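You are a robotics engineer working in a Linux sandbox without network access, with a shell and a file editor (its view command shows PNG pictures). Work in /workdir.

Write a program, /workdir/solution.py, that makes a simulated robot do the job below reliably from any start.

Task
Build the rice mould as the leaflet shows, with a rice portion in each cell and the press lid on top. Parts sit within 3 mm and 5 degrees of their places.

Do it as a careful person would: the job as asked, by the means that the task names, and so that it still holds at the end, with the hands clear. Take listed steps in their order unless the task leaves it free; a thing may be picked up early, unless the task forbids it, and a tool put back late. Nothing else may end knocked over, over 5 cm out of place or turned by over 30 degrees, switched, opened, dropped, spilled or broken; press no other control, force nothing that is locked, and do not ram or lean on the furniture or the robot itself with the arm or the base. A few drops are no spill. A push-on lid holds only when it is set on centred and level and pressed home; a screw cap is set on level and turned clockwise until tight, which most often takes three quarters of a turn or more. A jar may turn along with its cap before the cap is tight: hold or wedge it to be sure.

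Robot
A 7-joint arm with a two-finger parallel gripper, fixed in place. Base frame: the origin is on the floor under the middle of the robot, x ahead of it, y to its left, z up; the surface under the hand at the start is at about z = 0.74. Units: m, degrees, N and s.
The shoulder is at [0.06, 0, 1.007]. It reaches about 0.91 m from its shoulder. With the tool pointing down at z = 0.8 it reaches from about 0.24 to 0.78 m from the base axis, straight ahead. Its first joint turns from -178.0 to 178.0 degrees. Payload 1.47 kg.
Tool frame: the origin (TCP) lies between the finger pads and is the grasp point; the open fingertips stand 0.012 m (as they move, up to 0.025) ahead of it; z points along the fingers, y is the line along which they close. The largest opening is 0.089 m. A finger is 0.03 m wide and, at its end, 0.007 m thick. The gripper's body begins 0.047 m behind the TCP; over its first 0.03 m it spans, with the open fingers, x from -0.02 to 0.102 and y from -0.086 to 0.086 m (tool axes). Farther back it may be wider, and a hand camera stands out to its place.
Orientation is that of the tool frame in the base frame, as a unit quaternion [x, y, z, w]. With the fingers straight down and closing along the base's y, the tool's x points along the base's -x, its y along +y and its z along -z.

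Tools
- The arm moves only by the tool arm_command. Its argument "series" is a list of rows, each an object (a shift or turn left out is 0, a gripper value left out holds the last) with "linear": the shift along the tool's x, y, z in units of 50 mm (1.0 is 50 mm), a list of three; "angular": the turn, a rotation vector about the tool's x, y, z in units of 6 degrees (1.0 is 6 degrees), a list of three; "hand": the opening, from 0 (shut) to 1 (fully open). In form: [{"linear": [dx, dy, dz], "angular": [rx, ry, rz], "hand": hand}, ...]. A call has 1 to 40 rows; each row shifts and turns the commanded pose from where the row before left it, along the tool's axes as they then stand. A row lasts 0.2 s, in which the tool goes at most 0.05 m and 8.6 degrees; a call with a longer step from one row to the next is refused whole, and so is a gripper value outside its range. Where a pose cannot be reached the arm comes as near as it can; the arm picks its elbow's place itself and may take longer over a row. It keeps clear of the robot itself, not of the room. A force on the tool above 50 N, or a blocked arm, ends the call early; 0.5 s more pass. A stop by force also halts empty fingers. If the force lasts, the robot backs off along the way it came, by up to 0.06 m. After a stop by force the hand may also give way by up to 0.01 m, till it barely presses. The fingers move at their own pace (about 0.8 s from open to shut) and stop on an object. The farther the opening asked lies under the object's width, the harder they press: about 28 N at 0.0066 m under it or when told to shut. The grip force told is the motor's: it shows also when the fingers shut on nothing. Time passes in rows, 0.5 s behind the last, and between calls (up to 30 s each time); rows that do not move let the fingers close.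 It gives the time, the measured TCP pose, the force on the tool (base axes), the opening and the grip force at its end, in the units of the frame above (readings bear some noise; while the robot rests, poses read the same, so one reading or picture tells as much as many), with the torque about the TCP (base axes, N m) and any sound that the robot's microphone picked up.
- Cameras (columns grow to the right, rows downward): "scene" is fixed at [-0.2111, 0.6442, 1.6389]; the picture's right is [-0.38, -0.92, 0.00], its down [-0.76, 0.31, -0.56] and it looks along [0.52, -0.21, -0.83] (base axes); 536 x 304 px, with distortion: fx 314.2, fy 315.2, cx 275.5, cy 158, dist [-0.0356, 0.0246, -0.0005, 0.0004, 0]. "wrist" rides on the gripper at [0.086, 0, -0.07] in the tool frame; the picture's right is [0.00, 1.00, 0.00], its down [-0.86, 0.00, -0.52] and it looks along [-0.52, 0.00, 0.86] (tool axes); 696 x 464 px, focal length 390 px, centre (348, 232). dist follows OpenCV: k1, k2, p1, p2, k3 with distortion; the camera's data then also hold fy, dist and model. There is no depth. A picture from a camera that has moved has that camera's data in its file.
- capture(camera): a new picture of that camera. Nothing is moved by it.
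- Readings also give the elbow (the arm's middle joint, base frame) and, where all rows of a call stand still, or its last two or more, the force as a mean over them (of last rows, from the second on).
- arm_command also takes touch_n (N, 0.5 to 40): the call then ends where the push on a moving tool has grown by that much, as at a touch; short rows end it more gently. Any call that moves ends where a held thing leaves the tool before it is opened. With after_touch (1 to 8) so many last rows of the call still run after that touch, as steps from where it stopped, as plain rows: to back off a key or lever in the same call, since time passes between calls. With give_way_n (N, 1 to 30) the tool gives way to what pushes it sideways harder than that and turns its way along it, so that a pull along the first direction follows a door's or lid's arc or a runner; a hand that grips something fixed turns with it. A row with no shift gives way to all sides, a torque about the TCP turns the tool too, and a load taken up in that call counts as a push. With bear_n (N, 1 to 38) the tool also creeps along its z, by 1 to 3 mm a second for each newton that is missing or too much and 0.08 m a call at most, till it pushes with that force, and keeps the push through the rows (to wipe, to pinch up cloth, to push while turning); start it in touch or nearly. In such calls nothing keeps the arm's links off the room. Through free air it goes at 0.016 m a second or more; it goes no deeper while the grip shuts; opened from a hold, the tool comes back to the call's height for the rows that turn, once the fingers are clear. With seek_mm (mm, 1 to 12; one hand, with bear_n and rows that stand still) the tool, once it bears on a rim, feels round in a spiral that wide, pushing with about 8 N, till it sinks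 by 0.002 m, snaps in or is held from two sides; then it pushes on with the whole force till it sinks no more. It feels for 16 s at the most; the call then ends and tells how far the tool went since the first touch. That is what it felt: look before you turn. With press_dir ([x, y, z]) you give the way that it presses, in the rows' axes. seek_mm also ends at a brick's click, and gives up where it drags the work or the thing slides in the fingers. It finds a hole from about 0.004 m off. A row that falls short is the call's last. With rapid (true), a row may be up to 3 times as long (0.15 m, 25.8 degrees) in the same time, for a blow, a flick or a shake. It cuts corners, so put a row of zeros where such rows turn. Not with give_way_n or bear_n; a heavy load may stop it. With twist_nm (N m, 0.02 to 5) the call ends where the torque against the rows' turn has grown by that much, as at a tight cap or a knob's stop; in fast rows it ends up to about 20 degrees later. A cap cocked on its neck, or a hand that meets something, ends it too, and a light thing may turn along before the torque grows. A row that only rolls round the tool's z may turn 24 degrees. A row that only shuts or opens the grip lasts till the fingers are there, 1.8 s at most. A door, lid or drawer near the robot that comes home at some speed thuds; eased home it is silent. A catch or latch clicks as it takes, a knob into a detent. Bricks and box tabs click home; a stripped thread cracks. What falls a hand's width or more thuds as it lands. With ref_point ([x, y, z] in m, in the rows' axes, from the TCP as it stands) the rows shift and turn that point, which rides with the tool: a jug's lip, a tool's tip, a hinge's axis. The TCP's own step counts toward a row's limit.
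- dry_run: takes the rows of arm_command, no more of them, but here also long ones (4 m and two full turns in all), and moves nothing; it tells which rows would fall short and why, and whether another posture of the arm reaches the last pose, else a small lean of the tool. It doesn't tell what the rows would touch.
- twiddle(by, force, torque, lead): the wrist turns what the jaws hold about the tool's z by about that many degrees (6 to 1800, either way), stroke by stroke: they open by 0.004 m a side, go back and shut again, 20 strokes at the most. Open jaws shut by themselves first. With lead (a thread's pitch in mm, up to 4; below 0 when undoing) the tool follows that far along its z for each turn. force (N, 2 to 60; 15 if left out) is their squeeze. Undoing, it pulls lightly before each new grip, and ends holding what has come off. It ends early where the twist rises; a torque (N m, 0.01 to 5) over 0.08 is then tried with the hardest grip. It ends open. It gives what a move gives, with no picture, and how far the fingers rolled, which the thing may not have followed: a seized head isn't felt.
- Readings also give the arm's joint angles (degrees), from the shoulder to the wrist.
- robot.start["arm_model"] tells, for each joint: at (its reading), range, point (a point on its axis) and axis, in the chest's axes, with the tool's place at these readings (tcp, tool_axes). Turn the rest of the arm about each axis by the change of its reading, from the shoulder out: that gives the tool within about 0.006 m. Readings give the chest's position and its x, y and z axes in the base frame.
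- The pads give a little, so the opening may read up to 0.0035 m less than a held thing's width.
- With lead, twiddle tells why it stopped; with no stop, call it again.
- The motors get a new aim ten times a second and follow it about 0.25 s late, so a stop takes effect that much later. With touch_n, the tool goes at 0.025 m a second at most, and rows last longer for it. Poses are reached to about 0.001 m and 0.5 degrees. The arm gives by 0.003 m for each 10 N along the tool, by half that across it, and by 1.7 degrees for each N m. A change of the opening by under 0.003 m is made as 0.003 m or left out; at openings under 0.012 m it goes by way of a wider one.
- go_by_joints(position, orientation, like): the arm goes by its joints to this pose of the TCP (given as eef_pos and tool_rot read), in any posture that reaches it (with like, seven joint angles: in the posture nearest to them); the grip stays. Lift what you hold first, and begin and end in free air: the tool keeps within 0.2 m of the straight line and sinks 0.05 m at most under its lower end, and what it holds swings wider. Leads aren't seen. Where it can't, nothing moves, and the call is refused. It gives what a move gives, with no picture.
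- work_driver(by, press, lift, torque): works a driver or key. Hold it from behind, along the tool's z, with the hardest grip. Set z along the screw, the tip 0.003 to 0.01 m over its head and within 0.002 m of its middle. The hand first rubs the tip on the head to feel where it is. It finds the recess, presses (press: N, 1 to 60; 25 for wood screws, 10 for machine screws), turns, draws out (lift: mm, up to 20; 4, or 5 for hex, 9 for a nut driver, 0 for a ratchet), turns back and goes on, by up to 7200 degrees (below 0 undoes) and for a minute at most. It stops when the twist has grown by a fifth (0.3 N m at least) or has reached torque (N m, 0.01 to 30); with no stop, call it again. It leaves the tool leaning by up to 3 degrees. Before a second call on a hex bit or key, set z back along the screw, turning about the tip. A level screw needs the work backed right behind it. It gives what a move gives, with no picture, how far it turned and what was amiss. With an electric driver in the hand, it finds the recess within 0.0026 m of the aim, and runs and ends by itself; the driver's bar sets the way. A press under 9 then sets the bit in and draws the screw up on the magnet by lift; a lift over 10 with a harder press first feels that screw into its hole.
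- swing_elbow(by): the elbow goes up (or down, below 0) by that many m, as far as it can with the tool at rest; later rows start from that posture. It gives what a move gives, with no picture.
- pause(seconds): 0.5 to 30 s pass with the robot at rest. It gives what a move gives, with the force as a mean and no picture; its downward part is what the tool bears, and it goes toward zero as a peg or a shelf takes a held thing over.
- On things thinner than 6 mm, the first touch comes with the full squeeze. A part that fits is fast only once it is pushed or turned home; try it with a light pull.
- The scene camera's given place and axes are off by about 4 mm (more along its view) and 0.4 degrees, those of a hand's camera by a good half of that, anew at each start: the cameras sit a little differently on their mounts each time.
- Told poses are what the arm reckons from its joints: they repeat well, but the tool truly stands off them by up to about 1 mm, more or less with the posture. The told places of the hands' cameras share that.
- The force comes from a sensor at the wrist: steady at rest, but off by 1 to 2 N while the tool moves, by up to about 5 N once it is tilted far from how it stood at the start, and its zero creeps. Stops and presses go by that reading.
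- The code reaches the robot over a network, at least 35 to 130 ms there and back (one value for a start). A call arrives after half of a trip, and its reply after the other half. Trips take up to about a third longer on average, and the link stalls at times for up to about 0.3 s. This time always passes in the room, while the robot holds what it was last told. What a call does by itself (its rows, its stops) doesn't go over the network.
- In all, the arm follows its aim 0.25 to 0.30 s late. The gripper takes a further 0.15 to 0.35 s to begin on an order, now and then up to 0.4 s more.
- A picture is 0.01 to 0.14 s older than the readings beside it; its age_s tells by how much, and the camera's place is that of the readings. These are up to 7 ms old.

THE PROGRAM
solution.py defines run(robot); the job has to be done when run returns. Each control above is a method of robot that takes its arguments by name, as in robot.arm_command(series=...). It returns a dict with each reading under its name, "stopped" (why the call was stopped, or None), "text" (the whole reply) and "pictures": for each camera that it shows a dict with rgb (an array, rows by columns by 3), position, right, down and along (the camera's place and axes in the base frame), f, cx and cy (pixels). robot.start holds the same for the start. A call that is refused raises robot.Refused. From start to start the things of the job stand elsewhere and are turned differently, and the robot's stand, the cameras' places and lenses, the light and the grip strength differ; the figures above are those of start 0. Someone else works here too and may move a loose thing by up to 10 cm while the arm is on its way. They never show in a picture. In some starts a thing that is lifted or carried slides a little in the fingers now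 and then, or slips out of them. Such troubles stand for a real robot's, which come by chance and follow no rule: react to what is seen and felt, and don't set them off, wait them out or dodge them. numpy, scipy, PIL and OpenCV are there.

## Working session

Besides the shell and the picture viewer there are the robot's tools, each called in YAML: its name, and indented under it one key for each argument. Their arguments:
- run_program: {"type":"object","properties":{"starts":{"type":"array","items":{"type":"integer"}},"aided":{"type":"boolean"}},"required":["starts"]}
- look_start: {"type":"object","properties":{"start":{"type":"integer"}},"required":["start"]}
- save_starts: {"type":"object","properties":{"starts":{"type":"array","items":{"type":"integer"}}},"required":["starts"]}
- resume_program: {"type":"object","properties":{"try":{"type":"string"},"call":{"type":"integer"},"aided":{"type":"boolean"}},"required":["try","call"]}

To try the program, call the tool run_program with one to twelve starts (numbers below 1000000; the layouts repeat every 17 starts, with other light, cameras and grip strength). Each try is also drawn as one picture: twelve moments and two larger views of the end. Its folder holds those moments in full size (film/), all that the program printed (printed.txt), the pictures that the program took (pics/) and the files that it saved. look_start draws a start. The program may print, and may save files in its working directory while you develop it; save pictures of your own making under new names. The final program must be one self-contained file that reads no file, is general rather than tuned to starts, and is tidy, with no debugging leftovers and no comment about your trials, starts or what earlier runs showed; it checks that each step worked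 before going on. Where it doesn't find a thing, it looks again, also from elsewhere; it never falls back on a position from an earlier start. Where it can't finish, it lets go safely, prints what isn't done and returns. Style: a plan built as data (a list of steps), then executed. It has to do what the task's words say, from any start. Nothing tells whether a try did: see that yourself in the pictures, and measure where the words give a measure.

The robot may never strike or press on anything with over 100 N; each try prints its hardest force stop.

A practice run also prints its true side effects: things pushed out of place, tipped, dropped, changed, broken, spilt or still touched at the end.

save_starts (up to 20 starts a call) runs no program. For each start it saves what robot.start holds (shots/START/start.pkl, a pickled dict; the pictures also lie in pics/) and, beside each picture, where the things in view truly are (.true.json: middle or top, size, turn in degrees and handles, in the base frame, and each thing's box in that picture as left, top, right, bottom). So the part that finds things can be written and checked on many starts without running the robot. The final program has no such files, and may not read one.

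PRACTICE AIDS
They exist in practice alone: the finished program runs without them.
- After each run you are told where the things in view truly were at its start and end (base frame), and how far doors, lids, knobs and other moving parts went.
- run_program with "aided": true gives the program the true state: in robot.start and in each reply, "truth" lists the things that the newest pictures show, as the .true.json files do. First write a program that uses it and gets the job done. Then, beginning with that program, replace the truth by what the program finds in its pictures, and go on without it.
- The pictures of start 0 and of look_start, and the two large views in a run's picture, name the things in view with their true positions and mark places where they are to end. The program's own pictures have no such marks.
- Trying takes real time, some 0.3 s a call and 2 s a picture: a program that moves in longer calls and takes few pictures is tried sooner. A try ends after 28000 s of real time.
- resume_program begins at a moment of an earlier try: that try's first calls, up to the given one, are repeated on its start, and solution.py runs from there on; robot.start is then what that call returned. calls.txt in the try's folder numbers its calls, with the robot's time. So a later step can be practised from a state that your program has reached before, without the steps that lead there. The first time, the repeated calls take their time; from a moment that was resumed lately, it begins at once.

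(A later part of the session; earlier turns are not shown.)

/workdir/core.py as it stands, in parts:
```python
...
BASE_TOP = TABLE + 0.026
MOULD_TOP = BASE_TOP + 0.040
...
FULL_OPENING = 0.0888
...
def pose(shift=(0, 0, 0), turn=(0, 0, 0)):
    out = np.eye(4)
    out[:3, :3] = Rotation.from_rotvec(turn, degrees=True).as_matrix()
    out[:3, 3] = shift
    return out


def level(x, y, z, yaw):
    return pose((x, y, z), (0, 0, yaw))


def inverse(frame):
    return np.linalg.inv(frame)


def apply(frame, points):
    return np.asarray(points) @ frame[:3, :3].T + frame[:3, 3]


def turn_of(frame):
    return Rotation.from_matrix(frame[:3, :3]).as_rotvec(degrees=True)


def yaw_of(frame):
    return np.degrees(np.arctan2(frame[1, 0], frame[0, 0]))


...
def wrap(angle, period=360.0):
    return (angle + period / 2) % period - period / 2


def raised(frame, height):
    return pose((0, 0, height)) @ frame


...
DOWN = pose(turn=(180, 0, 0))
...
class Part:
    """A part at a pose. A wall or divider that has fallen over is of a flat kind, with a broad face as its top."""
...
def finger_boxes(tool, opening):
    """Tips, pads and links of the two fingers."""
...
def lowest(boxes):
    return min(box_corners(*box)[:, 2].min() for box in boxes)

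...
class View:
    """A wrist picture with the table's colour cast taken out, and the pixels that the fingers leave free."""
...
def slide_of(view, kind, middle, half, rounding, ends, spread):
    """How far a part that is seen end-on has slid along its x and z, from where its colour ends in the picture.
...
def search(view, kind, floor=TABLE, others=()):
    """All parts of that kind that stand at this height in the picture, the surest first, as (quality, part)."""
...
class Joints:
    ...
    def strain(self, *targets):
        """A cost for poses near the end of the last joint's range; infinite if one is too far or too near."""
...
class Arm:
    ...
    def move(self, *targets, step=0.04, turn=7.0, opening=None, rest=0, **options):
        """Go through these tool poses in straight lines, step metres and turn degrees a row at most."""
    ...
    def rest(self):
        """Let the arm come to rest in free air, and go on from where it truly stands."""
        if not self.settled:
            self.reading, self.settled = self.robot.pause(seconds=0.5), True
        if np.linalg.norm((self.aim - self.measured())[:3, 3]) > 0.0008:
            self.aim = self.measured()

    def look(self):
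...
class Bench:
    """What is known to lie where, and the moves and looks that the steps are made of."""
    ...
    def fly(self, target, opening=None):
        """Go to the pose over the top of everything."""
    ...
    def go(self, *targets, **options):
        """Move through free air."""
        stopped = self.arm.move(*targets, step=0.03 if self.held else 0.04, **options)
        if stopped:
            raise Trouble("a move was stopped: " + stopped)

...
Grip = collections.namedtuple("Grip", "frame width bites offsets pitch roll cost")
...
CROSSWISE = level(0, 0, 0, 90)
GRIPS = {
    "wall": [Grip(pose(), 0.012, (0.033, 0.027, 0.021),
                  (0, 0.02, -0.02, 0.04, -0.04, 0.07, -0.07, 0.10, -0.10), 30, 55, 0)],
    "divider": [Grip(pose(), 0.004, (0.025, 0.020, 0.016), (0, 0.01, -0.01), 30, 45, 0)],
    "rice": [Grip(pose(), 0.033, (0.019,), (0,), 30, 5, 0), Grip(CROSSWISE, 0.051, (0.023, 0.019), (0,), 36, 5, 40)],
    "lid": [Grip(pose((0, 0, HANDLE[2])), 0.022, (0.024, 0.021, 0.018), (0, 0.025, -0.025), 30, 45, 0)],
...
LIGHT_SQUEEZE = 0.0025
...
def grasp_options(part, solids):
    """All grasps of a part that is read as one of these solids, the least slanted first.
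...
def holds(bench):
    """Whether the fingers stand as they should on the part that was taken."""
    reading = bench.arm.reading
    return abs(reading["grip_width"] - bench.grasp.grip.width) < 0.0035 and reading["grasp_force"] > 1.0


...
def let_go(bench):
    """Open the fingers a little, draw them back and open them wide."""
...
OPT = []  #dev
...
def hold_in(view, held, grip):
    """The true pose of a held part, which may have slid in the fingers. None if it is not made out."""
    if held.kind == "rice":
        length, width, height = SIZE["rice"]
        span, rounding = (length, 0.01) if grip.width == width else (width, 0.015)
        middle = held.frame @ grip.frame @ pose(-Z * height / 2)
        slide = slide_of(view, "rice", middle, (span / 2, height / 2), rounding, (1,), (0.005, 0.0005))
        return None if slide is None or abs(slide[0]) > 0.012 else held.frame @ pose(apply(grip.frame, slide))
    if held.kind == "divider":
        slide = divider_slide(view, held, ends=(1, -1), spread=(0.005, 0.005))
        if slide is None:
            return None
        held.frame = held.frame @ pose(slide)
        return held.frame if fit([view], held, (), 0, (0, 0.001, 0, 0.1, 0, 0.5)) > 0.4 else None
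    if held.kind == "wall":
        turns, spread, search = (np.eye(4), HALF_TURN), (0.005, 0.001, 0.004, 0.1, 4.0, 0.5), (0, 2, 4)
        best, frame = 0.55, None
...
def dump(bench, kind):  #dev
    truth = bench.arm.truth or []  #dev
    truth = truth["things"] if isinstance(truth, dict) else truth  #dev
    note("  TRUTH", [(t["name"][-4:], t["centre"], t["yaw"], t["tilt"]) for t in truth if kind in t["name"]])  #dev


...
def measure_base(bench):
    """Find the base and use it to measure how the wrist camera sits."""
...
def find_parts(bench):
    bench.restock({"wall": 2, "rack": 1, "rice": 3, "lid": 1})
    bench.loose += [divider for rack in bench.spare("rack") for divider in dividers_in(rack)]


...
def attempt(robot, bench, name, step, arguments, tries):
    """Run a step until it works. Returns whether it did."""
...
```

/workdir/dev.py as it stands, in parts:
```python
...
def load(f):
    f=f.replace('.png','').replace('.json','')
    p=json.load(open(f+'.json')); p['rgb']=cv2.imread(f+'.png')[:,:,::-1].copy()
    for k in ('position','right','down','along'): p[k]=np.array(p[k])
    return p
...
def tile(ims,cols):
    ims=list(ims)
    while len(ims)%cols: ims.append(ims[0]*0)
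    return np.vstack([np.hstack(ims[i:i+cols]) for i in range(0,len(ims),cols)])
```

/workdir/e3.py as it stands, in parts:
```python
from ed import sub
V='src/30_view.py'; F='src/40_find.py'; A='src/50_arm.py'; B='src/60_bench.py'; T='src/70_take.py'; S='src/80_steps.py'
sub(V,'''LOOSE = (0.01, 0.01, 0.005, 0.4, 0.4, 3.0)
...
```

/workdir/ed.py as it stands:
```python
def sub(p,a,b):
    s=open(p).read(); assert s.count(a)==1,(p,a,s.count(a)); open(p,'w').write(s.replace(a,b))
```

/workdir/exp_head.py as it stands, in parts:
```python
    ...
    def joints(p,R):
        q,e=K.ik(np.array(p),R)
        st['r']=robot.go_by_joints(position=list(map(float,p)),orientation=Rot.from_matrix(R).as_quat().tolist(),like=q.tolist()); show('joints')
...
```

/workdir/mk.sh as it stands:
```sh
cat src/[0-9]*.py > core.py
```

View /workdir/m_a.png

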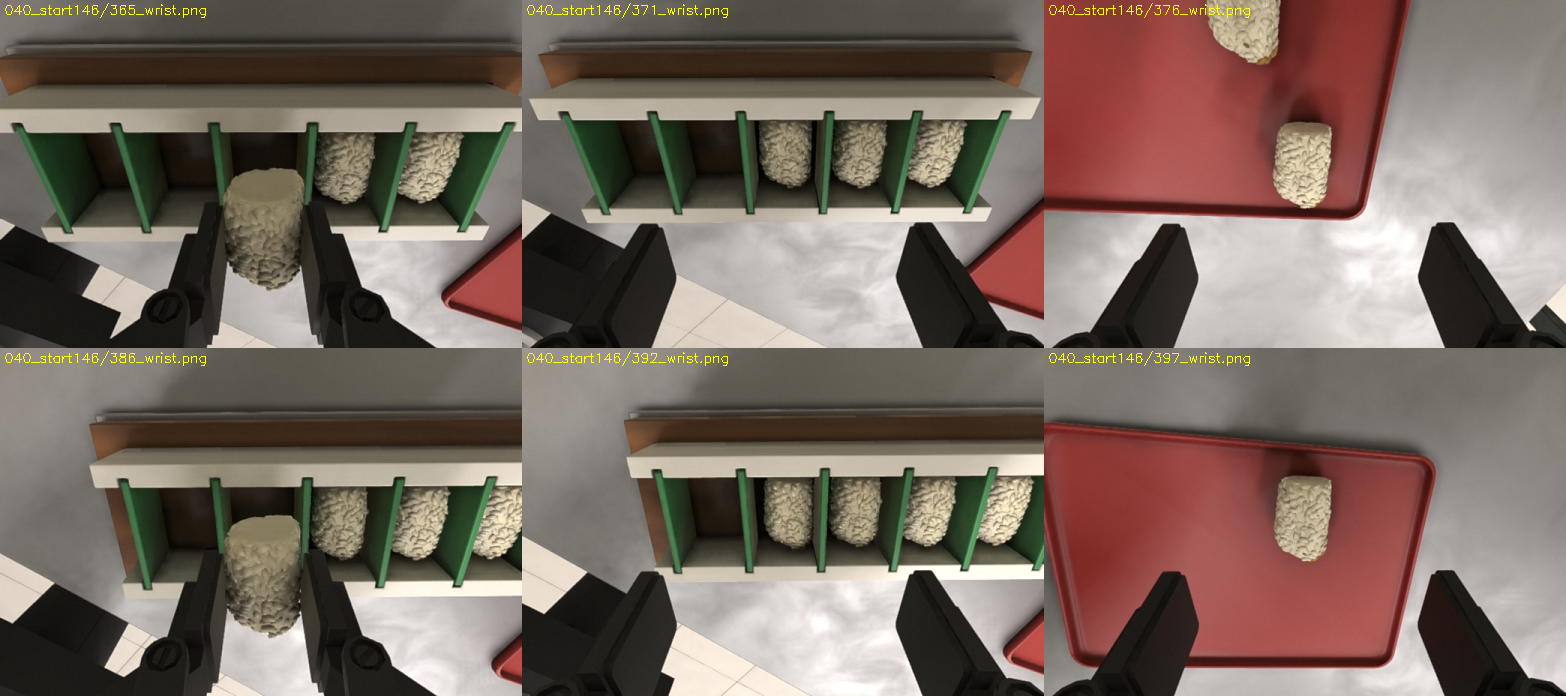

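```bash
cd /workdir && cp -r src src_ctx8 && sh mk.sh && cat > x_rice.py <<'EOF'

import pickle
def truth_rice(bench, near):
    t = bench.arm.truth
    t = t["things"] if isinstance(t, dict) else t
    c = [x for x in t if "rice" in x["name"]]
    return min(c, key=lambda x: np.linalg.norm(np.array(x["centre"])[:2] - near[:2]))

def run(robot):
    bench = Bench(robot)
    arm = bench.arm
    measure_base(bench)
    find_parts(bench)
    rng = np.random.default_rng(int(abs(bench.base.frame[0, 3]) * 1e5))
    spots = (0, 2, 4)
    for i in spots:
        attempt(robot, bench, "rice", build, ("rice", (i,), 1), 4)
    bench.built = {}
    data = []
    for k in range(36):
        i = spots[k % 3]
        place = bench.place("rice", i)
        try:
            top = min([place @ level(0, 0, 0.09, t) @ DOWN for t in (0, 180)], key=bench.joints.strain)
            bench.fly(top, opening=FULL_OPENING)
            arm.look()
            t = truth_rice(bench, place[:3, 3])
            if t["tilt"] > 3:
                print("tilted", t); continue
            part = Part("rice", level(*t["centre"][:2], BASE_TOP + 0.033, t["yaw"] + 90))
            grip = GRIPS["rice"][int(rng.random() < 0.3)]
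            pitch = rng.choice([0, 0, 0, 6, -6, 12, -12, 18, -18, 24, -24])
            pick = None
            for pair in grasp_options(part, [part]):
                if OPT[2] == pitch and OPT[3] == 0 and OPT[5] == grip.width and OPT[4] == grip.bites[0]:
                    pick = pair; break
            pick = [g for g in pick if bench.joints.strain(part.frame @ g.approach) < 60]
            grasp = pick[rng.integers(len(pick))]._replace(place=i)
            err = np.array([rng.uniform(-0.003, 0.003), 0, rng.choice([0, 0, rng.uniform(0, 0.004)])])
            tool = part.frame @ grip.frame @ pose(err) @ inverse(grip.frame) @ grasp.approach
            bench.fly(tool @ pose((0, 0, -0.05)), opening=grasp.opening)
            arm.rest()
            arm.move(tool, step=0.008, touch_n=3)
            arm.grip(grip.width - LIGHT_SQUEEZE)
            bench.held, bench.grasp = copy.copy(grasp.held), grasp
            bench.go(raised(tool, 0.06))
            arm.rest()
            reply = robot.capture(camera="wrist"); arm.truth = reply["truth"]
            view = View(reply["pictures"]["wrist"], arm.correction, arm.opening)
            if not holds(bench):
                print("lost", k, arm.opening, grip.width, pitch, err); bench.held = None; bench.go(arm.goal, opening=FULL_OPENING); continue
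            t1 = truth_rice(bench, place[:3, 3])
            d = dict(pic=reply["pictures"]["wrist"], cor=arm.correction, opening=arm.opening, held=bench.held.frame.copy(),
                     cross=grip.width > 0.04, pitch=pitch, err=err, t1=t1, i=i, force=arm.reading["grasp_force"])
            nominal = view.tool @ bench.held.frame
            shift = np.array(t1["centre"]) - apply(nominal, (0, 0, -0.0165))
            bench.held.frame = inverse(view.tool) @ pose(shift) @ nominal
            tools = [place @ level(0, 0, 0, turn) @ inverse(bench.held.frame) for turn in (0, 180)]
            there = min(tools, key=lambda x: np.linalg.norm(turn_of(inverse(arm.goal) @ x)))
            there = raised(there, MOULD_TOP + 0.002 - lowest(finger_boxes(there, grip.width)))
            bench.go(raised(there, 0.022))
            arm.move(there, step=0.004, touch_n=2)
            d["before"] = apply(arm.tool @ bench.held.frame, (0, 0, -0.0165))
            let_go(bench)
            arm.look()
            d["t2"], d["place"] = truth_rice(bench, place[:3, 3]), place
            data.append(d)
        except Exception as e:
            print("skip", k, repr(e)[:80])
            if bench.held: let_go(bench)
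    pickle.dump(data, open("rice.pkl", "wb"))
    print("END" + " " * 3000)
EOF
cat core.py x_rice.py > solution.py; python -c "import solution"
```

```text
(no output)
```

run_program:
  starts: [0,3,5,12]
  aided: true

```text
start 0: the program ran to its end; ended at 559 s after 470 calls; force stops 0; side effects: none; picture: runs/044_start0/film.png
truly, at the start (base frame, m): mould base middle [0.353, 0.315, 0.753], turned -56.0 degrees; slotted wall middle [0.33, 0.713, 0.765], turned -55.0 degrees; slotted wall middle [0.261, 0.631, 0.765], turned 149.0 degrees; divider middle [0.121, 0.64, 0.772], turned -46.0 degrees; divider middle [0.146, 0.614, 0.772], turned -46.0 degrees; divider middle [0.171, 0.588, 0.772], turned -46.0 degrees; divider middle [0.196, 0.562, 0.772], turned -46.0 degrees; divider middle [0.221, 0.536, 0.772], turned -46.0 degrees; divider middle [0.246, 0.51, 0.772], turned -46.0 degrees; rice portion middle [0.645, 0.139, 0.76], turned -18.0 degrees; rice portion middle [0.711, 0.117, 0.76], turned -18.0 degrees; rice portion middle [0.778, 0.096, 0.76], turned -18.0 degrees; rice portion middle [0.703, 0.206, 0.76], turned -18.0 degrees; rice portion middle [0.77, 0.185, 0.76], turned -18.0 degrees; press lid middle [0.536, 0.483, 0.764], turned 118.0 degrees; red tray middle [0.724, 0.156, 0.745], turned -18.0 degrees
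truly, at the end (base frame, m): mould base middle [0.353, 0.315, 0.753], turned -56.0 degrees; slotted wall middle [0.33, 0.713, 0.765], turned -55.0 degrees; slotted wall middle [0.261, 0.631, 0.765], turned 149.0 degrees; divider middle [0.121, 0.64, 0.772], turned -46.0 degrees; divider middle [0.146, 0.614, 0.772], turned -46.0 degrees; divider middle [0.171, 0.588, 0.772], turned -46.0 degrees; divider middle [0.196, 0.562, 0.772], turned -46.0 degrees; divider middle [0.221, 0.536, 0.772], turned -46.0 degrees; divider middle [0.246, 0.51, 0.772], turned -46.0 degrees; rice portion middle [0.412, 0.227, 0.782], turned -56.0 degrees; rice portion middle [0.373, 0.283, 0.782], turned 124.0 degrees; rice portion middle [0.285, 0.415, 0.782], turned -56.0 degrees; rice portion middle [0.392, 0.256, 0.782], turned -56.0 degrees; rice portion middle [0.353, 0.317, 0.782], turned -56.0 degrees; press lid middle [0.536, 0.483, 0.764], turned 118.0 degrees; divider rack middle [0.183, 0.575, 0.751], turned -46.0 degrees

start 3: the program ran to its end; ended at 342 s after 285 calls; force stops 0; side effects: none; picture: runs/044_start3/film.png
truly, at the start (base frame, m): mould base middle [0.493, -0.064, 0.753], turned 10.0 degrees; slotted wall middle [0.716, 0.339, 0.765], turned -90.0 degrees; slotted wall middle [0.615, 0.339, 0.765], turned 74.0 degrees; divider middle [0.457, 0.39, 0.772], turned -77.0 degrees; divider middle [0.466, 0.355, 0.772], turned -77.0 degrees; divider middle [0.474, 0.32, 0.772], turned -77.0 degrees; divider middle [0.482, 0.285, 0.772], turned -77.0 degrees; divider middle [0.491, 0.25, 0.772], turned -77.0 degrees; divider middle [0.499, 0.215, 0.772], turned -77.0 degrees; rice portion middle [0.537, -0.236, 0.76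], turned -91.0 degrees; rice portion middle [0.536, -0.306, 0.76], turned -91.0 degrees; rice portion middle [0.535, -0.376, 0.76], turned -91.0 degrees; rice portion middle [0.618, -0.272, 0.76], turned -91.0 degrees; rice portion middle [0.617, -0.342, 0.76], turned -91.0 degrees; press lid middle [0.585, 0.105, 0.764], turned -10.0 degrees; red tray middle [0.577, -0.307, 0.745], turned -91.0 degrees
truly, at the end (base frame, m): mould base middle [0.493, -0.064, 0.753], turned 10.0 degrees; slotted wall middle [0.716, 0.339, 0.765], turned -90.0 degrees; slotted wall middle [0.615, 0.339, 0.765], turned 74.0 degrees; divider middle [0.457, 0.39, 0.772], turned -77.0 degrees; divider middle [0.466, 0.355, 0.772], turned -77.0 degrees; divider middle [0.474, 0.32, 0.772], turned -77.0 degrees; divider middle [0.482, 0.285, 0.772], turned -77.0 degrees; divider middle [0.491, 0.25, 0.772], turned -77.0 degrees; divider middle [0.499, 0.215, 0.772], turned -77.0 degrees; rice portion middle [0.391, -0.085, 0.782], turned -170.0 degrees; rice portion middle [0.495, -0.065, 0.782], turned -170.0 degrees; rice portion middle [0.571, -0.051, 0.782], turned -170.0 degrees; rice portion middle [0.618, -0.272, 0.76], turned -91.0 degrees; rice portion middle [0.617, -0.342, 0.76], turned -91.0 degrees; press lid middle [0.585, 0.105, 0.764], turned -10.0 degrees; red tray middle [0.577, -0.307, 0.745], turned -91.0 degrees

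start 5: the program ran to its end; ended at 378 s after 326 calls; force stops 0; side effects: none; picture: runs/044_start5/film.png
truly, at the start (base frame, m): mould base middle [0.46, 0.059, 0.753], turned -94.0 degrees; slotted wall middle [0.593, 0.335, 0.765], turned -87.0 degrees; slotted wall middle [0.659, 0.336, 0.765], turned 76.0 degrees; divider middle [0.348, 0.458, 0.772], turned -82.0 degrees; divider middle [0.353, 0.422, 0.772], turned -82.0 degrees; divider middle [0.358, 0.386, 0.772], turned -82.0 degrees; divider middle [0.363, 0.351, 0.772], turned -82.0 degrees; divider middle [0.368, 0.315, 0.772], turned -82.0 degrees; divider middle [0.373, 0.279, 0.772], turned -82.0 degrees; rice portion middle [0.389, -0.196, 0.76], turned -87.0 degrees; rice portion middle [0.393, -0.266, 0.76], turned -87.0 degrees; rice portion middle [0.396, -0.336, 0.76], turned -87.0 degrees; rice portion middle [0.473, -0.227, 0.76], turned -87.0 degrees; rice portion middle [0.476, -0.297, 0.76], turned -87.0 degrees; press lid middle [0.616, -0.055, 0.764], turned -79.0 degrees; divider rack middle [0.36, 0.369, 0.751], turned -82.0 degrees
truly, at the end (base frame, m): mould base middle [0.46, 0.059, 0.753], turned -94.0 degrees; slotted wall middle [0.593, 0.335, 0.765], turned -87.0 degrees; slotted wall middle [0.659, 0.336, 0.765], turned 76.0 degrees; divider middle [0.348, 0.458, 0.772], turned -82.0 degrees; divider middle [0.353, 0.422, 0.772], turned -82.0 degrees; divider middle [0.358, 0.386, 0.772], turned -82.0 degrees; divider middle [0.363, 0.351, 0.772], turned -82.0 degrees; divider middle [0.368, 0.315, 0.772], turned -82.0 degrees; divider middle [0.373, 0.279, 0.772], turned -82.0 degrees; rice portion middle [0.452, -0.047, 0.782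], turned -98.0 degrees; rice portion middle [0.461, 0.059, 0.782], turned -95.0 degrees; rice portion middle [0.396, -0.336, 0.76], turned -87.0 degrees; rice portion middle [0.47, 0.166, 0.782], turned -95.0 degrees; rice portion middle [0.476, -0.297, 0.76], turned -87.0 degrees; press lid middle [0.616, -0.055, 0.764], turned -79.0 degrees; divider rack middle [0.36, 0.369, 0.751], turned -82.0 degrees

start 12: the program ran to its end; ended at 381 s after 334 calls; force stops 0; side effects: none; picture: runs/044_start12/film.png
truly, at the start (base frame, m): mould base middle [0.513, 0.063, 0.753], turned -95.0 degrees; slotted wall middle [0.637, 0.331, 0.765], turned -97.0 degrees; slotted wall middle [0.585, 0.365, 0.765], turned 90.0 degrees; divider middle [0.396, 0.43, 0.772], turned -57.0 degrees; divider middle [0.416, 0.4, 0.772], turned -57.0 degrees; divider middle [0.436, 0.37, 0.772], turned -57.0 degrees; divider middle [0.456, 0.34, 0.772], turned -57.0 degrees; divider middle [0.476, 0.31, 0.772], turned -57.0 degrees; divider middle [0.495, 0.28, 0.772], turned -57.0 degrees; rice portion middle [0.463, -0.183, 0.76], turned -83.0 degrees; rice portion middle [0.472, -0.252, 0.76], turned -83.0 degrees; rice portion middle [0.481, -0.322, 0.76], turned -83.0 degrees; rice portion middle [0.548, -0.207, 0.76], turned -83.0 degrees; rice portion middle [0.557, -0.276, 0.76], turned -83.0 degrees; press lid middle [0.71, -0.03, 0.764], turned 90.0 degrees; divider rack middle [0.446, 0.355, 0.751], turned -57.0 degrees
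truly, at the end (base frame, m): mould base middle [0.513, 0.063, 0.753], turned -95.0 degrees; slotted wall middle [0.637, 0.331, 0.765], turned -97.0 degrees; slotted wall middle [0.585, 0.365, 0.765], turned 90.0 degrees; divider middle [0.396, 0.43, 0.772], turned -57.0 degrees; divider middle [0.416, 0.4, 0.772], turned -57.0 degrees; divider middle [0.436, 0.37, 0.772], turned -57.0 degrees; divider middle [0.456, 0.34, 0.772], turned -57.0 degrees; divider middle [0.476, 0.31, 0.772], turned -57.0 degrees; divider middle [0.495, 0.28, 0.772], turned -57.0 degrees; rice portion middle [0.501, -0.058, 0.782], turned 51.0 degrees; rice portion middle [0.484, -0.28, 0.76], turned -91.0 degrees; rice portion middle [0.481, -0.322, 0.76], turned -83.0 degrees; rice portion middle [0.511, 0.063, 0.782], turned -94.0 degrees; rice portion middle [0.518, 0.139, 0.782], turned -93.0 degrees; press lid middle [0.71, -0.03, 0.764], turned 90.0 degrees; divider rack middle [0.446, 0.355, 0.751], turned -57.0 degrees
```

```bash
cd /workdir && for d in runs/044_*; do echo $d; grep -E "^(skip|lost|tilted)" $d/printed.txt | cut -c1-110 | sed 's/[0-9]\+/N/' | sort | uniq -c | sort -rn | head -4; done; cat > t_rd.py <<'EOF'
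import pickle,glob,numpy as np,sys
from core import *
D=[]
for f in sorted(glob.glob('runs/%s_*/rice.pkl'%sys.argv[1])):
    for d in pickle.load(open(f,'rb')): d['run']=f[9:-9]; D.append(d)
if __name__=='__main__':
  print(len(D))
  for d in D:
    v=View(d['pic'],d['cor'],d['opening']); nom=v.tool@d['held']
    o=(np.array(d['t1']['centre'])-apply(nom,(0,0,-0.0165)))@nom[:3,:3]*1000
    R=d['place'][:3,:3]
    drop=(np.array(d['t2']['centre'])-d['before'])@R*1000
    print(d['run'],d['i'],'X' if d['cross'] else '-',"%3d"%d['pitch'],(d['err']*1000).round(1)[[0,2]],'F%.0f'%d['force'],'inhand',o.round(1),d['t1']['tilt'],'drop',drop.round(1),'yaw %.0f'%wrap(d['t2']['yaw']+90-yaw_of(d['place']),180),d['t2']['tilt'])
EOF
OMP_NUM_THREADS=1 python t_rd.py 044
```

```text
runs/044_start0
     12 tilted {'name': 'rice portion', 'centre': [N.412, 0.227, 0.782], 'size': [0.033, 0.051, 0.033], 'yaw': -56.0, 
     12 skip N TypeError("can't multiply sequence by non-int of type 'numpy.bool'")
      2 tilted {'name': 'rice portion', 'centre': [N.285, 0.415, 0.782], 'size': [0.033, 0.051, 0.033], 'yaw': -56.0, 
      1 tilted {'name': 'rice portion', 'centre': [N.285, 0.415, 0.782], 'size': [0.033, 0.051, 0.033], 'yaw': -54.0, 
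runs/044_start12
     16 skip N TypeError("can't multiply sequence by non-int of type 'numpy.bool'")
      3 tilted {'name': 'rice portion', 'centre': [N.501, -0.058, 0.782], 'size': [0.033, 0.051, 0.033], 'yaw': 28.0, 
      3 tilted {'name': 'rice portion', 'centre': [N.501, -0.058, 0.782], 'size': [0.033, 0.051, 0.033], 'yaw': 25.0, 
      1 tilted {'name': 'rice portion', 'centre': [N.518, 0.139, 0.782], 'size': [0.033, 0.051, 0.033], 'yaw': -93.0, 
runs/044_start3
     18 skip N TypeError("can't multiply sequence by non-int of type 'numpy.bool'")
     11 tilted {'name': 'rice portion', 'centre': [N.391, -0.085, 0.782], 'size': [0.033, 0.051, 0.033], 'yaw': -170.0
runs/044_start5
     12 skip N TypeError("can't multiply sequence by non-int of type 'numpy.bool'")
      9 tilted {'name': 'rice portion', 'centre': [N.47, 0.166, 0.782], 'size': [0.033, 0.051, 0.033], 'yaw': -95.0, '
      4 skip N ValueError('high <= 0')
      1 tilted {'name': 'rice portion', 'centre': [N.452, -0.047, 0.782], 'size': [0.033, 0.051, 0.033], 'yaw': -98.0,
28
start0 4 - -12 [-0.5  2.9] F3 inhand [-0.   0.6 -5.9] 1 drop [  0.2  -0.3 -22.7] yaw -0 0
start12 4 - -24 [2.4 0. ] F3 inhand [-2.1 -0.6 -0.3] 0 drop [ -1.5   0.2 -28.5] yaw 1 0
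start12 0 -  18 [-2.8  0. ] F3 inhand [ 2.5  0.6 -0.1] 0 drop [  1.1  29.1 -27.9] yaw -44 90
start12 4 -   0 [-1.3  0. ] F3 inhand [ 1.8 -0.5  0.4] 0 drop [  0.3  -0.4 -28.3] yaw -1 0
start12 2 -   6 [2.2 0. ] F3 inhand [-3.1 -0.   0.2] 0 drop [ -0.6   0.2 -29.1] yaw 0 0
start12 2 -  24 [0.7 0. ] F3 inhand [-1.   0.5  0.1] 0 drop [  0.    0.6 -29. ] yaw -1 0
start12 4 -   6 [-1.3  1.6] F4 inhand [ 1.1  0.4 -1.7] 0 drop [  0.    0.8 -27.1] yaw -1 0
start12 4 -  -6 [1.9 0. ] F4 inhand [-2.2 -0.5  0.1] 1 drop [  0.3  -0.1 -28.7] yaw 0 0
start12 2 -   0 [-0.3  4. ] F4 inhand [ 0.8  0.1 -3.7] 0 drop [  0.3   0.3 -24.9] yaw 1 0
start12 4 - -24 [1.6 0. ] F3 inhand [-1.9 -0.   0.2] 1 drop [ -1.6  14.8 -29.5] yaw 1 45
start12 2 -   6 [0.2 1.4] F3 inhand [ 0.  -0.5 -1.8] 0 drop [ -0.   -0.5 -26.8] yaw 0 0
start3 0 -   0 [-2.5  0. ] F5 inhand [ 1.2 -1.2 -0.1] 1 drop [ -1.1  13.8 -28. ] yaw -0 45
start3 4 -   0 [0.1 2.2] F4 inhand [-0.5 -1.  -2.4] 1 drop [ -0.2   0.3 -26. ] yaw -0 0
start3 4 -   0 [-2.6  0. ] F4 inhand [ 2.2 -1.2 -0.9] 0 drop [ -0.6  -0.3 -27.7] yaw -0 0
start3 2 -   6 [0.3 0. ] F4 inhand [-0.2 -0.8 -0.5] 0 drop [ -0.    0.6 -28.5] yaw -0 0
start3 2 - -18 [-1.4  0. ] F3 inhand [ 2.1 -1.1  0.6] 0 drop [  0.7  -0.7 -29.1] yaw -0 0
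start3 4 -   0 [-0.8  0.7] F4 inhand [ 0.5 -1.3 -0.6] 0 drop [ -0.7  -0.2 -27.1] yaw -0 0
start3 4 -   0 [-2.1  0. ] F4 inhand [ 2.2 -1.1  0.7] 0 drop [  0.3  14.1 -28.7] yaw -0 45
start5 2 -  12 [0.7 0. ] F6 inhand [-1.4  0.2 -0.4] 0 drop [ -0.9   0.1 -27.9] yaw -0 0
start5 4 -  -6 [0.7 0. ] F6 inhand [-1.  -0.4  0.1] 1 drop [ -0.7 -14.7 -29.4] yaw -0 45
start5 2 -   0 [2.  2.4] F4 inhand [-2.1  0.  -3.2] 0 drop [ -0.7  -0.2 -25.4] yaw 1 0
start5 0 -  24 [-2.2  3.1] F4 inhand [ 1.9  0.1 -3.8] 0 drop [ -0.   -0.3 -25.3] yaw -0 0
start5 2 -  12 [-0.8  0. ] F5 inhand [ 0.9  0.3 -0.4] 0 drop [  0.3   0.6 -27.8] yaw 1 0
start5 0 -  24 [0.9 0. ] F4 inhand [-0.9  0.2 -0.5] 0 drop [ -0.3   0.1 -28.2] yaw -0 0
start5 0 -  18 [0.8 1.8] F4 inhand [-1.5 -0.1 -2. ] 0 drop [ -1.1   0.1 -26.2] yaw -0 0
start5 0 -  24 [-1.4  3.9] F4 inhand [ 0.2  0.1 -4.6] 0 drop [ -1.4   0.3 -24. ] yaw -0 0
start5 0 -  18 [-0.3  0.8] F6 inhand [-0.1  0.  -0.9] 0 drop [ -0.2  14.4 -27.6] yaw -3 45
start5 2 - -12 [2.1 0. ] F4 inhand [-1.7 -0.1 -0.9] 0 drop [  0.1   0.3 -27.4] yaw -0 0
```

```bash
cd /workdir && cat > t_r2.py <<'EOF'
import sys; sys.argv=['','044']
from t_rd import *
import dev
def misses(view,middle,half,rounding):
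    out=[]
    for e in (1,-1):
        s=slide_of(view,"rice",middle,half,rounding,(e,),(10,10))
        if s is None: out.append(np.nan); continue
        eye=apply(inverse(middle),view.camera[:3,3])*(1,0,1)
        corner=e*(np.sign(eye[0])*(half[0]-rounding)*X-(half[1]-rounding)*Z)
        o=np.cross(corner-eye,Y); o/=np.linalg.norm(o); o*=np.sign(o@corner)
        out.append((s@o*1000, np.degrees(np.arctan2(o[2],o[0]*np.sign(eye[0])))))
    return out
ims=[]
for d in D:
    v=View(d['pic'],d['cor'],d['opening']); nom=v.tool@d['held']@pose(-Z*0.0165)
    true=nom.copy(); true[:3,3]=d['t1']['centre']
    o=(inverse(nom)@true)[:3,3]; true=nom@pose(o*(1,0,1))
    sg=np.sign(apply(inverse(true),v.camera[:3,3])[0])
    flat=round(float(np.cos(np.radians(d['t1']['yaw']+90-yaw_of(true)))*sg))
    m=misses(v,true,(0.0255,0.0165),0.01)
    d['row']=(flat,m)
    ims.append(np.ascontiguousarray(d['pic']['rgb'][150:464,248:448,::-1]))
    cv2.putText(ims[-1],str(flat),(5,15),0,0.5,(0,255,255))
for d in sorted(D,key=lambda d:(d['row'][0],np.ravel(d['row'][1][0])[-1])): print(d['run'],d['row'][0],[np.round(x,1).tolist() for x in d['row'][1]])
cv2.imwrite('o.png',cv2.resize(dev.tile(ims,10),None,fx=0.7,fy=0.7))
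EOF
OMP_NUM_THREADS=1 python t_r2.py
```

```text
start5 1 [[-0.2, -56.1], [-2.6, 112.0]]
start12 1 [[-0.6, -55.8], [-1.8, 112.1]]
start5 1 [[0.6, -54.1], [-2.4, 113.8]]
start5 1 [[0.6, -54.0], [-2.8, 113.8]]
start5 1 [[1.0, -50.3], [-3.2, 117.3]]
start5 1 [[0.8, -50.3], [-2.2, 117.1]]
start12 1 [[-1.2, -49.3], [-0.8, 117.6]]
start5 1 [[0.8, -45.7], [-4.4, 121.3]]
start5 1 [[-0.0, -45.0], [-3.8, 121.9]]
start12 1 [[-1.6, -41.1], [-3.4, 125.6]]
start3 1 [[0.6, -41.0], [-3.8, 125.6]]
start12 1 [[-1.8, -39.3], [-3.0, 127.0]]
start12 1 [[-2.0, -39.0], [-3.0, 127.2]]
start3 1 [[0.8, -35.8], [-4.6, 130.4]]
start3 1 [[0.6, -35.7], [-4.4, 130.7]]
start3 1 [[1.4, -35.6], [-5.6, 130.4]]
start3 1 [[0.2, -35.5], [-4.0, 130.4]]
start5 1 [[1.0, -35.4], [-5.4, 131.1]]
start3 1 [[0.8, -35.0], [-4.2, 130.9]]
start12 1 [[-1.8, -34.4], [-3.8, 131.3]]
start12 1 [[-1.8, -33.7], [-3.6, 132.3]]
start12 1 [[-2.0, -30.3], [-3.6, 135.7]]
start5 1 [[1.4, -30.3], [-6.6, 135.8]]
start5 1 [[0.8, -25.1], [-4.2, 141.1]]
start0 1 [[1.4, -23.0], [-6.4, 143.4]]
start3 1 [[0.6, -19.4], [-4.4, 146.5]]
start12 1 [[-2.8, -15.0], [-1.6, 151.1]]
start12 1 [[-2.6, -14.9], [-1.6, 151.1]]
```

View /workdir/o.png

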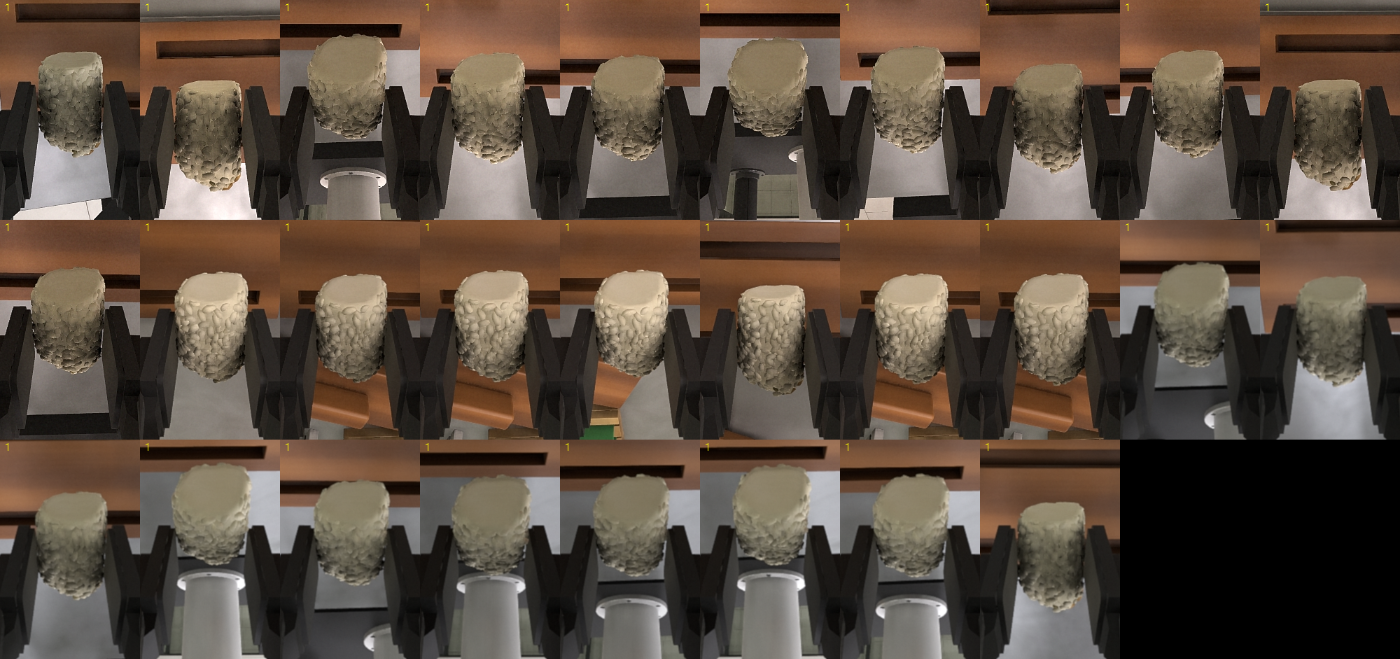

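```bash
cd /workdir && cat > t_r3.py <<'EOF'
import glob,re,sys,numpy as np
T=r"T\((\S+) (\S+) (\S+) yaw (\S+) tilt (\S+)\)"
R={}
for f in sorted(glob.glob("runs/*/printed.txt")):
    n=int(f[5:8])
    if not 12<=n<=43: continue
    cur=None;c=h=g=None
    for l in open(f):
        m=re.search(r"== (\w+)",l)
        if m: cur=m.group(1)
        m=re.search(r"grasp (\S+) r (\S+) (\S+) (\S+) (\S+) (\S+)",l)
        if m: g=m.groups(); c=None
        m=re.search(r"confirm .*"+T,l)
        if m: c=[float(x) for x in m.groups()]
        m=re.search(r"inhand .*"+T,l)
        if m and c and g and float(g[4])==0 and g[0]==cur and c[4]<3:
            h=[float(x) for x in m.groups()]
            R.setdefault(cur,[]).append((f[5:-12],g[3],c[:3],h)); c=None
for k,v in R.items():
    c=np.array([r[2] for r in v]); h=np.array([r[3] for r in v]); ok=np.abs(h[:,:3]).max(1)<15
    print(k,len(v),'confirm sd',c[ok].std(0).round(1),'inhand sd',h[ok,:3].std(0).round(1),'mean',h[ok,:3].mean(0).round(1))
    for r,o in zip(v,ok):
        if o and k in('rice','divider') and (abs(r[3][0]-r[2][0])>2.0 or abs(r[3][2])>2.2 or abs(r[3][0])>2.5): print('    ',r)
EOF
python t_r3.py
```

```text
wall 94 confirm sd [0.7 0.7 0. ] inhand sd [0.7 0.6 1.7] mean [-0.1 -0.1 -0.3]
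divider 237 confirm sd [1.3 0.8 0. ] inhand sd [1.3 0.6 0.9] mean [-0.3 -0.   0.1]
     ('014_start21', '0', [-0.9, 0.2, 0.0], [1.4, 1.1, -0.2, -0.0, 0.0])
     ('014_start27', '0', [8.6, 1.0, 0.0], [8.3, 1.2, -0.1, 0.0, 1.0])
     ('014_start27', '0', [5.2, -0.1, 0.0], [5.3, 1.3, 0.2, -0.0, 0.0])
     ('014_start28', '0', [-2.0, 0.1, 0.0], [-2.8, -0.1, 0.7, -0.0, 0.0])
     ('014_start28', '0', [-2.2, 0.5, 0.0], [-2.8, -0.8, 0.6, -0.0, 0.0])
     ('014_start30', '0', [3.6, -1.1, 0.0], [2.6, -1.2, -0.1, 1.0, 0.0])
     ('015_start33', '0', [-0.7, -0.5, -0.0], [-0.6, -0.1, -5.0, -0.0, 1.0])
     ('016_start42', '0', [-0.7, 0.8, 0.0], [-1.2, -0.2, -3.0, 0.0, 0.0])
     ('017_start48', '0', [0.7, 0.5, -0.0], [0.6, 0.7, -4.7, -0.0, 0.0])
     ('023_start58', '0', [-12.1, 8.4, -0.4], [-11.8, -0.7, 8.7, 0.0, 4.0])
     ('040_start146', '0', [-0.1, -0.5, 0.0], [-0.6, -0.7, -3.8, 0.0, 0.0])
rice 136 confirm sd [1.6 0.9 0.3] inhand sd [1.5 0.6 0.8] mean [ 0.2 -0.1  0.3]
     ('015_start35', '0', [-0.1, 1.3, 0.0], [-2.3, 0.4, 0.4, 0.0, 0.0])
     ('016_start39', '0', [2.9, 0.4, 0.0], [2.9, -1.1, -0.1, 0.0, 0.0])
     ('016_start43', '0', [-0.6, -1.9, 0.0], [0.2, 0.2, -3.5, 0.0, 0.0])
     ('017_start48', '0', [0.2, -0.2, 0.0], [0.3, 0.5, -3.2, 0.0, 1.0])
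     ('017_start60', '-6', [4.0, -1.7, -4.0], [0.3, -0.8, -4.2, 0.0, 0.0])
     ('028_start103', '30', [15.4, 2.8, 0.0], [14.3, 1.0, -0.1, 4.0, 2.0])
     ('037_start127', '0', [2.8, 1.6, 0.0], [0.5, 2.4, 0.6, 0.0, 0.0])
```

```bash
cd /workdir && cat > t_r4.py <<'EOF'
import glob,re,sys,numpy as np
T=r"T\((\S+) (\S+) (\S+) yaw (\S+) tilt (\S+)\)"
R=[]
for f in sorted(glob.glob("runs/*/printed.txt")):
    n=int(f[5:8])
    if not int(sys.argv[1])<=n<=int(sys.argv[2]): continue
    cur=None;h=g=s=None
    for l in open(f):
        m=re.search(r"== (\w+)",l)
        if m: cur=m.group(1)
        if cur!='rice': continue
        m=re.search(r"grasp (\S+) r (\S+) (\S+) (\S+) (\S+) (\S+) (\S+)",l)
        if m: g=m.groups(); s=None
        m=re.search(r"inhand .*"+T,l)
        if m: h=[float(x) for x in m.groups()]
        m=re.search(r"held \[(\S+) (\S+) (\S+)",l)
        if m: s=float(m.group(1))
        m=re.search(r"placed "+T,l)
        if m and s is not None and g[6]=='0.033': R.append((f[5:-12],float(g[3]),h[0],h[2],s,float(m.group(1)),float(m.group(2))))
a=np.array([r[1:] for r in R]); ok=np.abs(a[:,1])<8
print(len(a))
for k in (0,0.3,0.5,0.6,0.7,0.8,1):
    e=(a[:,1]-k*a[:,3])[ok]; print(k,'sd %.2f'%e.std(),np.sort(np.abs(e))[::-1][:8].round(1))
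EOF
python t_r4.py 15 43
```

```text
123
0 sd 0.95 [3.2 2.9 2.3 2.2 1.9 1.8 1.7 1.7]
0.3 sd 0.83 [3.1 2.1 2.  1.9 1.8 1.6 1.6 1.5]
0.5 sd 0.79 [3.  2.1 2.  1.8 1.6 1.5 1.5 1.5]
0.6 sd 0.79 [2.9 2.5 2.1 1.7 1.6 1.6 1.4 1.3]
0.7 sd 0.80 [2.9 2.9 2.1 1.8 1.6 1.6 1.4 1.4]
0.8 sd 0.81 [3.3 2.8 2.2 2.1 1.7 1.5 1.5 1.4]
1 sd 0.88 [4.1 2.7 2.5 2.3 1.9 1.8 1.7 1.4]
```

```bash
cd /workdir && python - <<'EOF'
from ed import sub
sub('src/70_take.py','''"rice": [Grip(pose(), 0.033, (0.019,), (0,), 30, 5, 0), Grip(CROSSWISE, 0.051, (0.023, 0.019), (0,), 36, 5, 40)],''',
 '''"rice": [Grip(pose(), 0.033, (0.019,), (0,), 30, 0, 0), Grip(CROSSWISE, 0.051, (0.023, 0.019), (0,), 36, 0, 40)],''')
sub('src/80_steps.py','''        return None if slide is None or abs(slide[0]) > 0.012 else held.frame @ pose(apply(grip.frame, slide))
''','''        if slide is None or abs(slide[0]) > 0.012:
            return None
        # A slide downward looks just like a small shift along the fingers' width, so only half of that is believed.
        return held.frame @ pose(apply(grip.frame, slide - np.clip(slide / 2, -0.002, 0.002)))
''')
EOF
sh mk.sh; OMP_NUM_THREADS=1 python t_plan.py 2>&1 | grep -E "rice|NOWAY" | cut -c1-260; grep -n "OPT\[0\]" src/70_take.py; cp core.py solution.py
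```

```text
0 0.5s wall r 0.762 0 12 5 0.033; rice r 0.724 0 -6 0 0.019; rice r 0.734 0 -12 0 0.019;
1 0.5s rice r 0.633 0 -6 0 0.019;
10 0.5s wall r 0.724 0 6 0 0.033; rice r 0.742 0 -12 0 0.019; rice r 0.757 0 -18 0 0.019; lid r 0.766 0 0 15 0.024;
11 0.5s rice r 0.747 0 -12 0 0.019;
95:                note("grasp", OPT[0].replace(" ", "_"), "r %.3f" % joints.radius(part.frame[:3, 3]), *OPT[1:])  #dev
```

run_program:
  starts: [0,10,11,44]
  aided: true

```text
start 0: the program ran to its end; ended at 466 s after 333 calls; force stops 0; side effects: none; picture: runs/045_start0/film.png
truly, at the start (base frame, m): mould base middle [0.353, 0.315, 0.753], turned -56.0 degrees; slotted wall middle [0.33, 0.713, 0.765], turned -55.0 degrees; slotted wall middle [0.261, 0.631, 0.765], turned 149.0 degrees; divider middle [0.121, 0.64, 0.772], turned -46.0 degrees; divider middle [0.146, 0.614, 0.772], turned -46.0 degrees; divider middle [0.171, 0.588, 0.772], turned -46.0 degrees; divider middle [0.196, 0.562, 0.772], turned -46.0 degrees; divider middle [0.221, 0.536, 0.772], turned -46.0 degrees; divider middle [0.246, 0.51, 0.772], turned -46.0 degrees; rice portion middle [0.645, 0.139, 0.76], turned -18.0 degrees; rice portion middle [0.711, 0.117, 0.76], turned -18.0 degrees; rice portion middle [0.778, 0.096, 0.76], turned -18.0 degrees; rice portion middle [0.703, 0.206, 0.76], turned -18.0 degrees; rice portion middle [0.77, 0.185, 0.76], turned -18.0 degrees; press lid middle [0.536, 0.483, 0.764], turned 118.0 degrees; red tray middle [0.724, 0.156, 0.745], turned -18.0 degrees
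truly, at the end (base frame, m): mould base middle [0.353, 0.315, 0.753], turned -56.0 degrees; slotted wall middle [0.382, 0.334, 0.781], turned -56.0 degrees; slotted wall middle [0.324, 0.295, 0.781], turned 124.0 degrees; divider middle [0.288, 0.411, 0.786], turned -56.0 degrees; press lid middle [0.353, 0.315, 0.824], turned 124.0 degrees; divider rack middle [0.184, 0.574, 0.751], turned -46.0 degrees

start 10: the program ran to its end; ended at 783 s after 515 calls; force stops 0; side effects: none; picture: runs/045_start10/film.png
truly, at the start (base frame, m): mould base middle [0.526, -0.09, 0.753], turned -50.0 degrees; slotted wall middle [0.766, 0.162, 0.765], turned -93.0 degrees; slotted wall middle [0.718, 0.193, 0.765], turned 88.0 degrees; divider middle [0.512, 0.285, 0.772], turned -61.0 degrees; divider middle [0.53, 0.253, 0.772], turned -61.0 degrees; divider middle [0.548, 0.222, 0.772], turned -61.0 degrees; divider middle [0.565, 0.19, 0.772], turned -61.0 degrees; divider middle [0.583, 0.159, 0.772], turned -61.0 degrees; divider middle [0.601, 0.128, 0.772], turned -61.0 degrees; rice portion middle [0.555, -0.38, 0.76], turned -74.0 degrees; rice portion middle [0.575, -0.448, 0.76], turned -74.0 degrees; rice portion middle [0.594, -0.515, 0.76], turned -74.0 degrees; rice portion middle [0.644, -0.391, 0.76], turned -74.0 degrees; rice portion middle [0.663, -0.458, 0.76], turned -74.0 degrees; press lid middle [0.815, -0.126, 0.764], turned -101.0 degrees; divider rack middle [0.556, 0.206, 0.751], turned -61.0 degrees
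truly, at the end (base frame, m): mould base middle [0.526, -0.09, 0.753], turned -50.0 degrees; slotted wall middle [0.5, -0.113, 0.781], turned 130.0 degrees; slotted wall middle [0.555, -0.066, 0.781], turned -50.0 degrees; divider middle [0.454, -0.002, 0.786], turned -49.0 degrees; divider middle [0.513, -0.072, 0.786], turned -49.0 degrees; divider middle [0.483, -0.037, 0.786], turned -49.0 degrees; rice portion middle [0.599, -0.469, 0.76], turned -68.0 degrees; rice portion middle [0.601, -0.512, 0.76], turned -66.0 degrees; press lid middle [0.815, -0.126, 0.764], turned -101.0 degrees; red tray middle [0.615, -0.436, 0.745], turned -74.0 degrees

start 11: the program ran to its end; ended at 489 s after 321 calls; force stops 0; side effects: none; picture: runs/045_start11/film.png
truly, at the start (base frame, m): mould base middle [0.487, -0.025, 0.753], turned -175.0 degrees; slotted wall middle [0.708, 0.245, 0.765], turned -85.0 degrees; slotted wall middle [0.654, 0.198, 0.765], turned 85.0 degrees; divider middle [0.554, 0.3, 0.772], turned -107.0 degrees; divider middle [0.544, 0.266, 0.772], turned -107.0 degrees; divider middle [0.533, 0.231, 0.772], turned -107.0 degrees; divider middle [0.523, 0.197, 0.772], turned -107.0 degrees; divider middle [0.513, 0.162, 0.772], turned -107.0 degrees; divider middle [0.503, 0.128, 0.772], turned -107.0 degrees; rice portion middle [0.588, -0.328, 0.76], turned -92.0 degrees; rice portion middle [0.586, -0.398, 0.76], turned -92.0 degrees; rice portion middle [0.584, -0.468, 0.76], turned -92.0 degrees; rice portion middle [0.669, -0.365, 0.76], turned -92.0 degrees; rice portion middle [0.667, -0.435, 0.76], turned -92.0 degrees; press lid middle [0.751, -0.095, 0.764], turned -111.0 degrees; divider rack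 middle [0.528, 0.214, 0.751], turned -107.0 degrees
truly, at the end (base frame, m): mould base middle [0.487, -0.025, 0.753], turned -175.0 degrees; slotted wall middle [0.49, -0.06, 0.781], turned -175.0 degrees; press lid middle [0.487, -0.024, 0.824], turned -175.0 degrees; divider rack middle [0.528, 0.214, 0.751], turned -106.0 degrees; red tray middle [0.627, -0.399, 0.745], turned -92.0 degrees

start 44: the program ran to its end; ended at 692 s after 451 calls; force stops 0; side effects: none; picture: runs/045_start44/film.png
truly, at the start (base frame, m): mould base middle [0.526, -0.09, 0.753], turned -50.0 degrees; slotted wall middle [0.766, 0.162, 0.765], turned -93.0 degrees; slotted wall middle [0.718, 0.193, 0.765], turned 88.0 degrees; divider middle [0.512, 0.285, 0.772], turned -61.0 degrees; divider middle [0.53, 0.253, 0.772], turned -61.0 degrees; divider middle [0.548, 0.222, 0.772], turned -61.0 degrees; divider middle [0.565, 0.19, 0.772], turned -61.0 degrees; divider middle [0.583, 0.159, 0.772], turned -61.0 degrees; divider middle [0.601, 0.128, 0.772], turned -61.0 degrees; rice portion middle [0.555, -0.38, 0.76], turned -74.0 degrees; rice portion middle [0.575, -0.448, 0.76], turned -74.0 degrees; rice portion middle [0.594, -0.515, 0.76], turned -74.0 degrees; rice portion middle [0.644, -0.391, 0.76], turned -74.0 degrees; rice portion middle [0.663, -0.458, 0.76], turned -74.0 degrees; press lid middle [0.815, -0.126, 0.764], turned -101.0 degrees; red tray middle [0.614, -0.436, 0.745], turned -74.0 degrees
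truly, at the end (base frame, m): mould base middle [0.526, -0.09, 0.753], turned -50.0 degrees; slotted wall middle [0.5, -0.113, 0.781], turned 130.0 degrees; slotted wall middle [0.553, -0.068, 0.781], turned -50.0 degrees; divider middle [0.542, -0.108, 0.786], turned -50.0 degrees; divider middle [0.601, -0.178, 0.786], turned -50.0 degrees; divider middle [0.453, -0.002, 0.786], turned -50.0 degrees; divider middle [0.512, -0.073, 0.786], turned -50.0 degrees; divider middle [0.571, -0.143, 0.786], turned -50.0 degrees; divider middle [0.483, -0.038, 0.786], turned -50.0 degrees; rice portion middle [0.585, -0.16, 0.782], turned -50.0 degrees; rice portion middle [0.555, -0.126, 0.782], turned -49.0 degrees; rice portion middle [0.499, -0.053, 0.791], turned 130.0 degrees; rice portion middle [0.526, -0.091, 0.782], turned -49.0 degrees; rice portion middle [0.469, -0.018, 0.782], turned 132.0 degrees; press lid middle [0.765, -0.096, 0.764], turned -101.0 degrees; divider rack middle [0.555, 0.208, 0.751], turned -61.0 degrees
```

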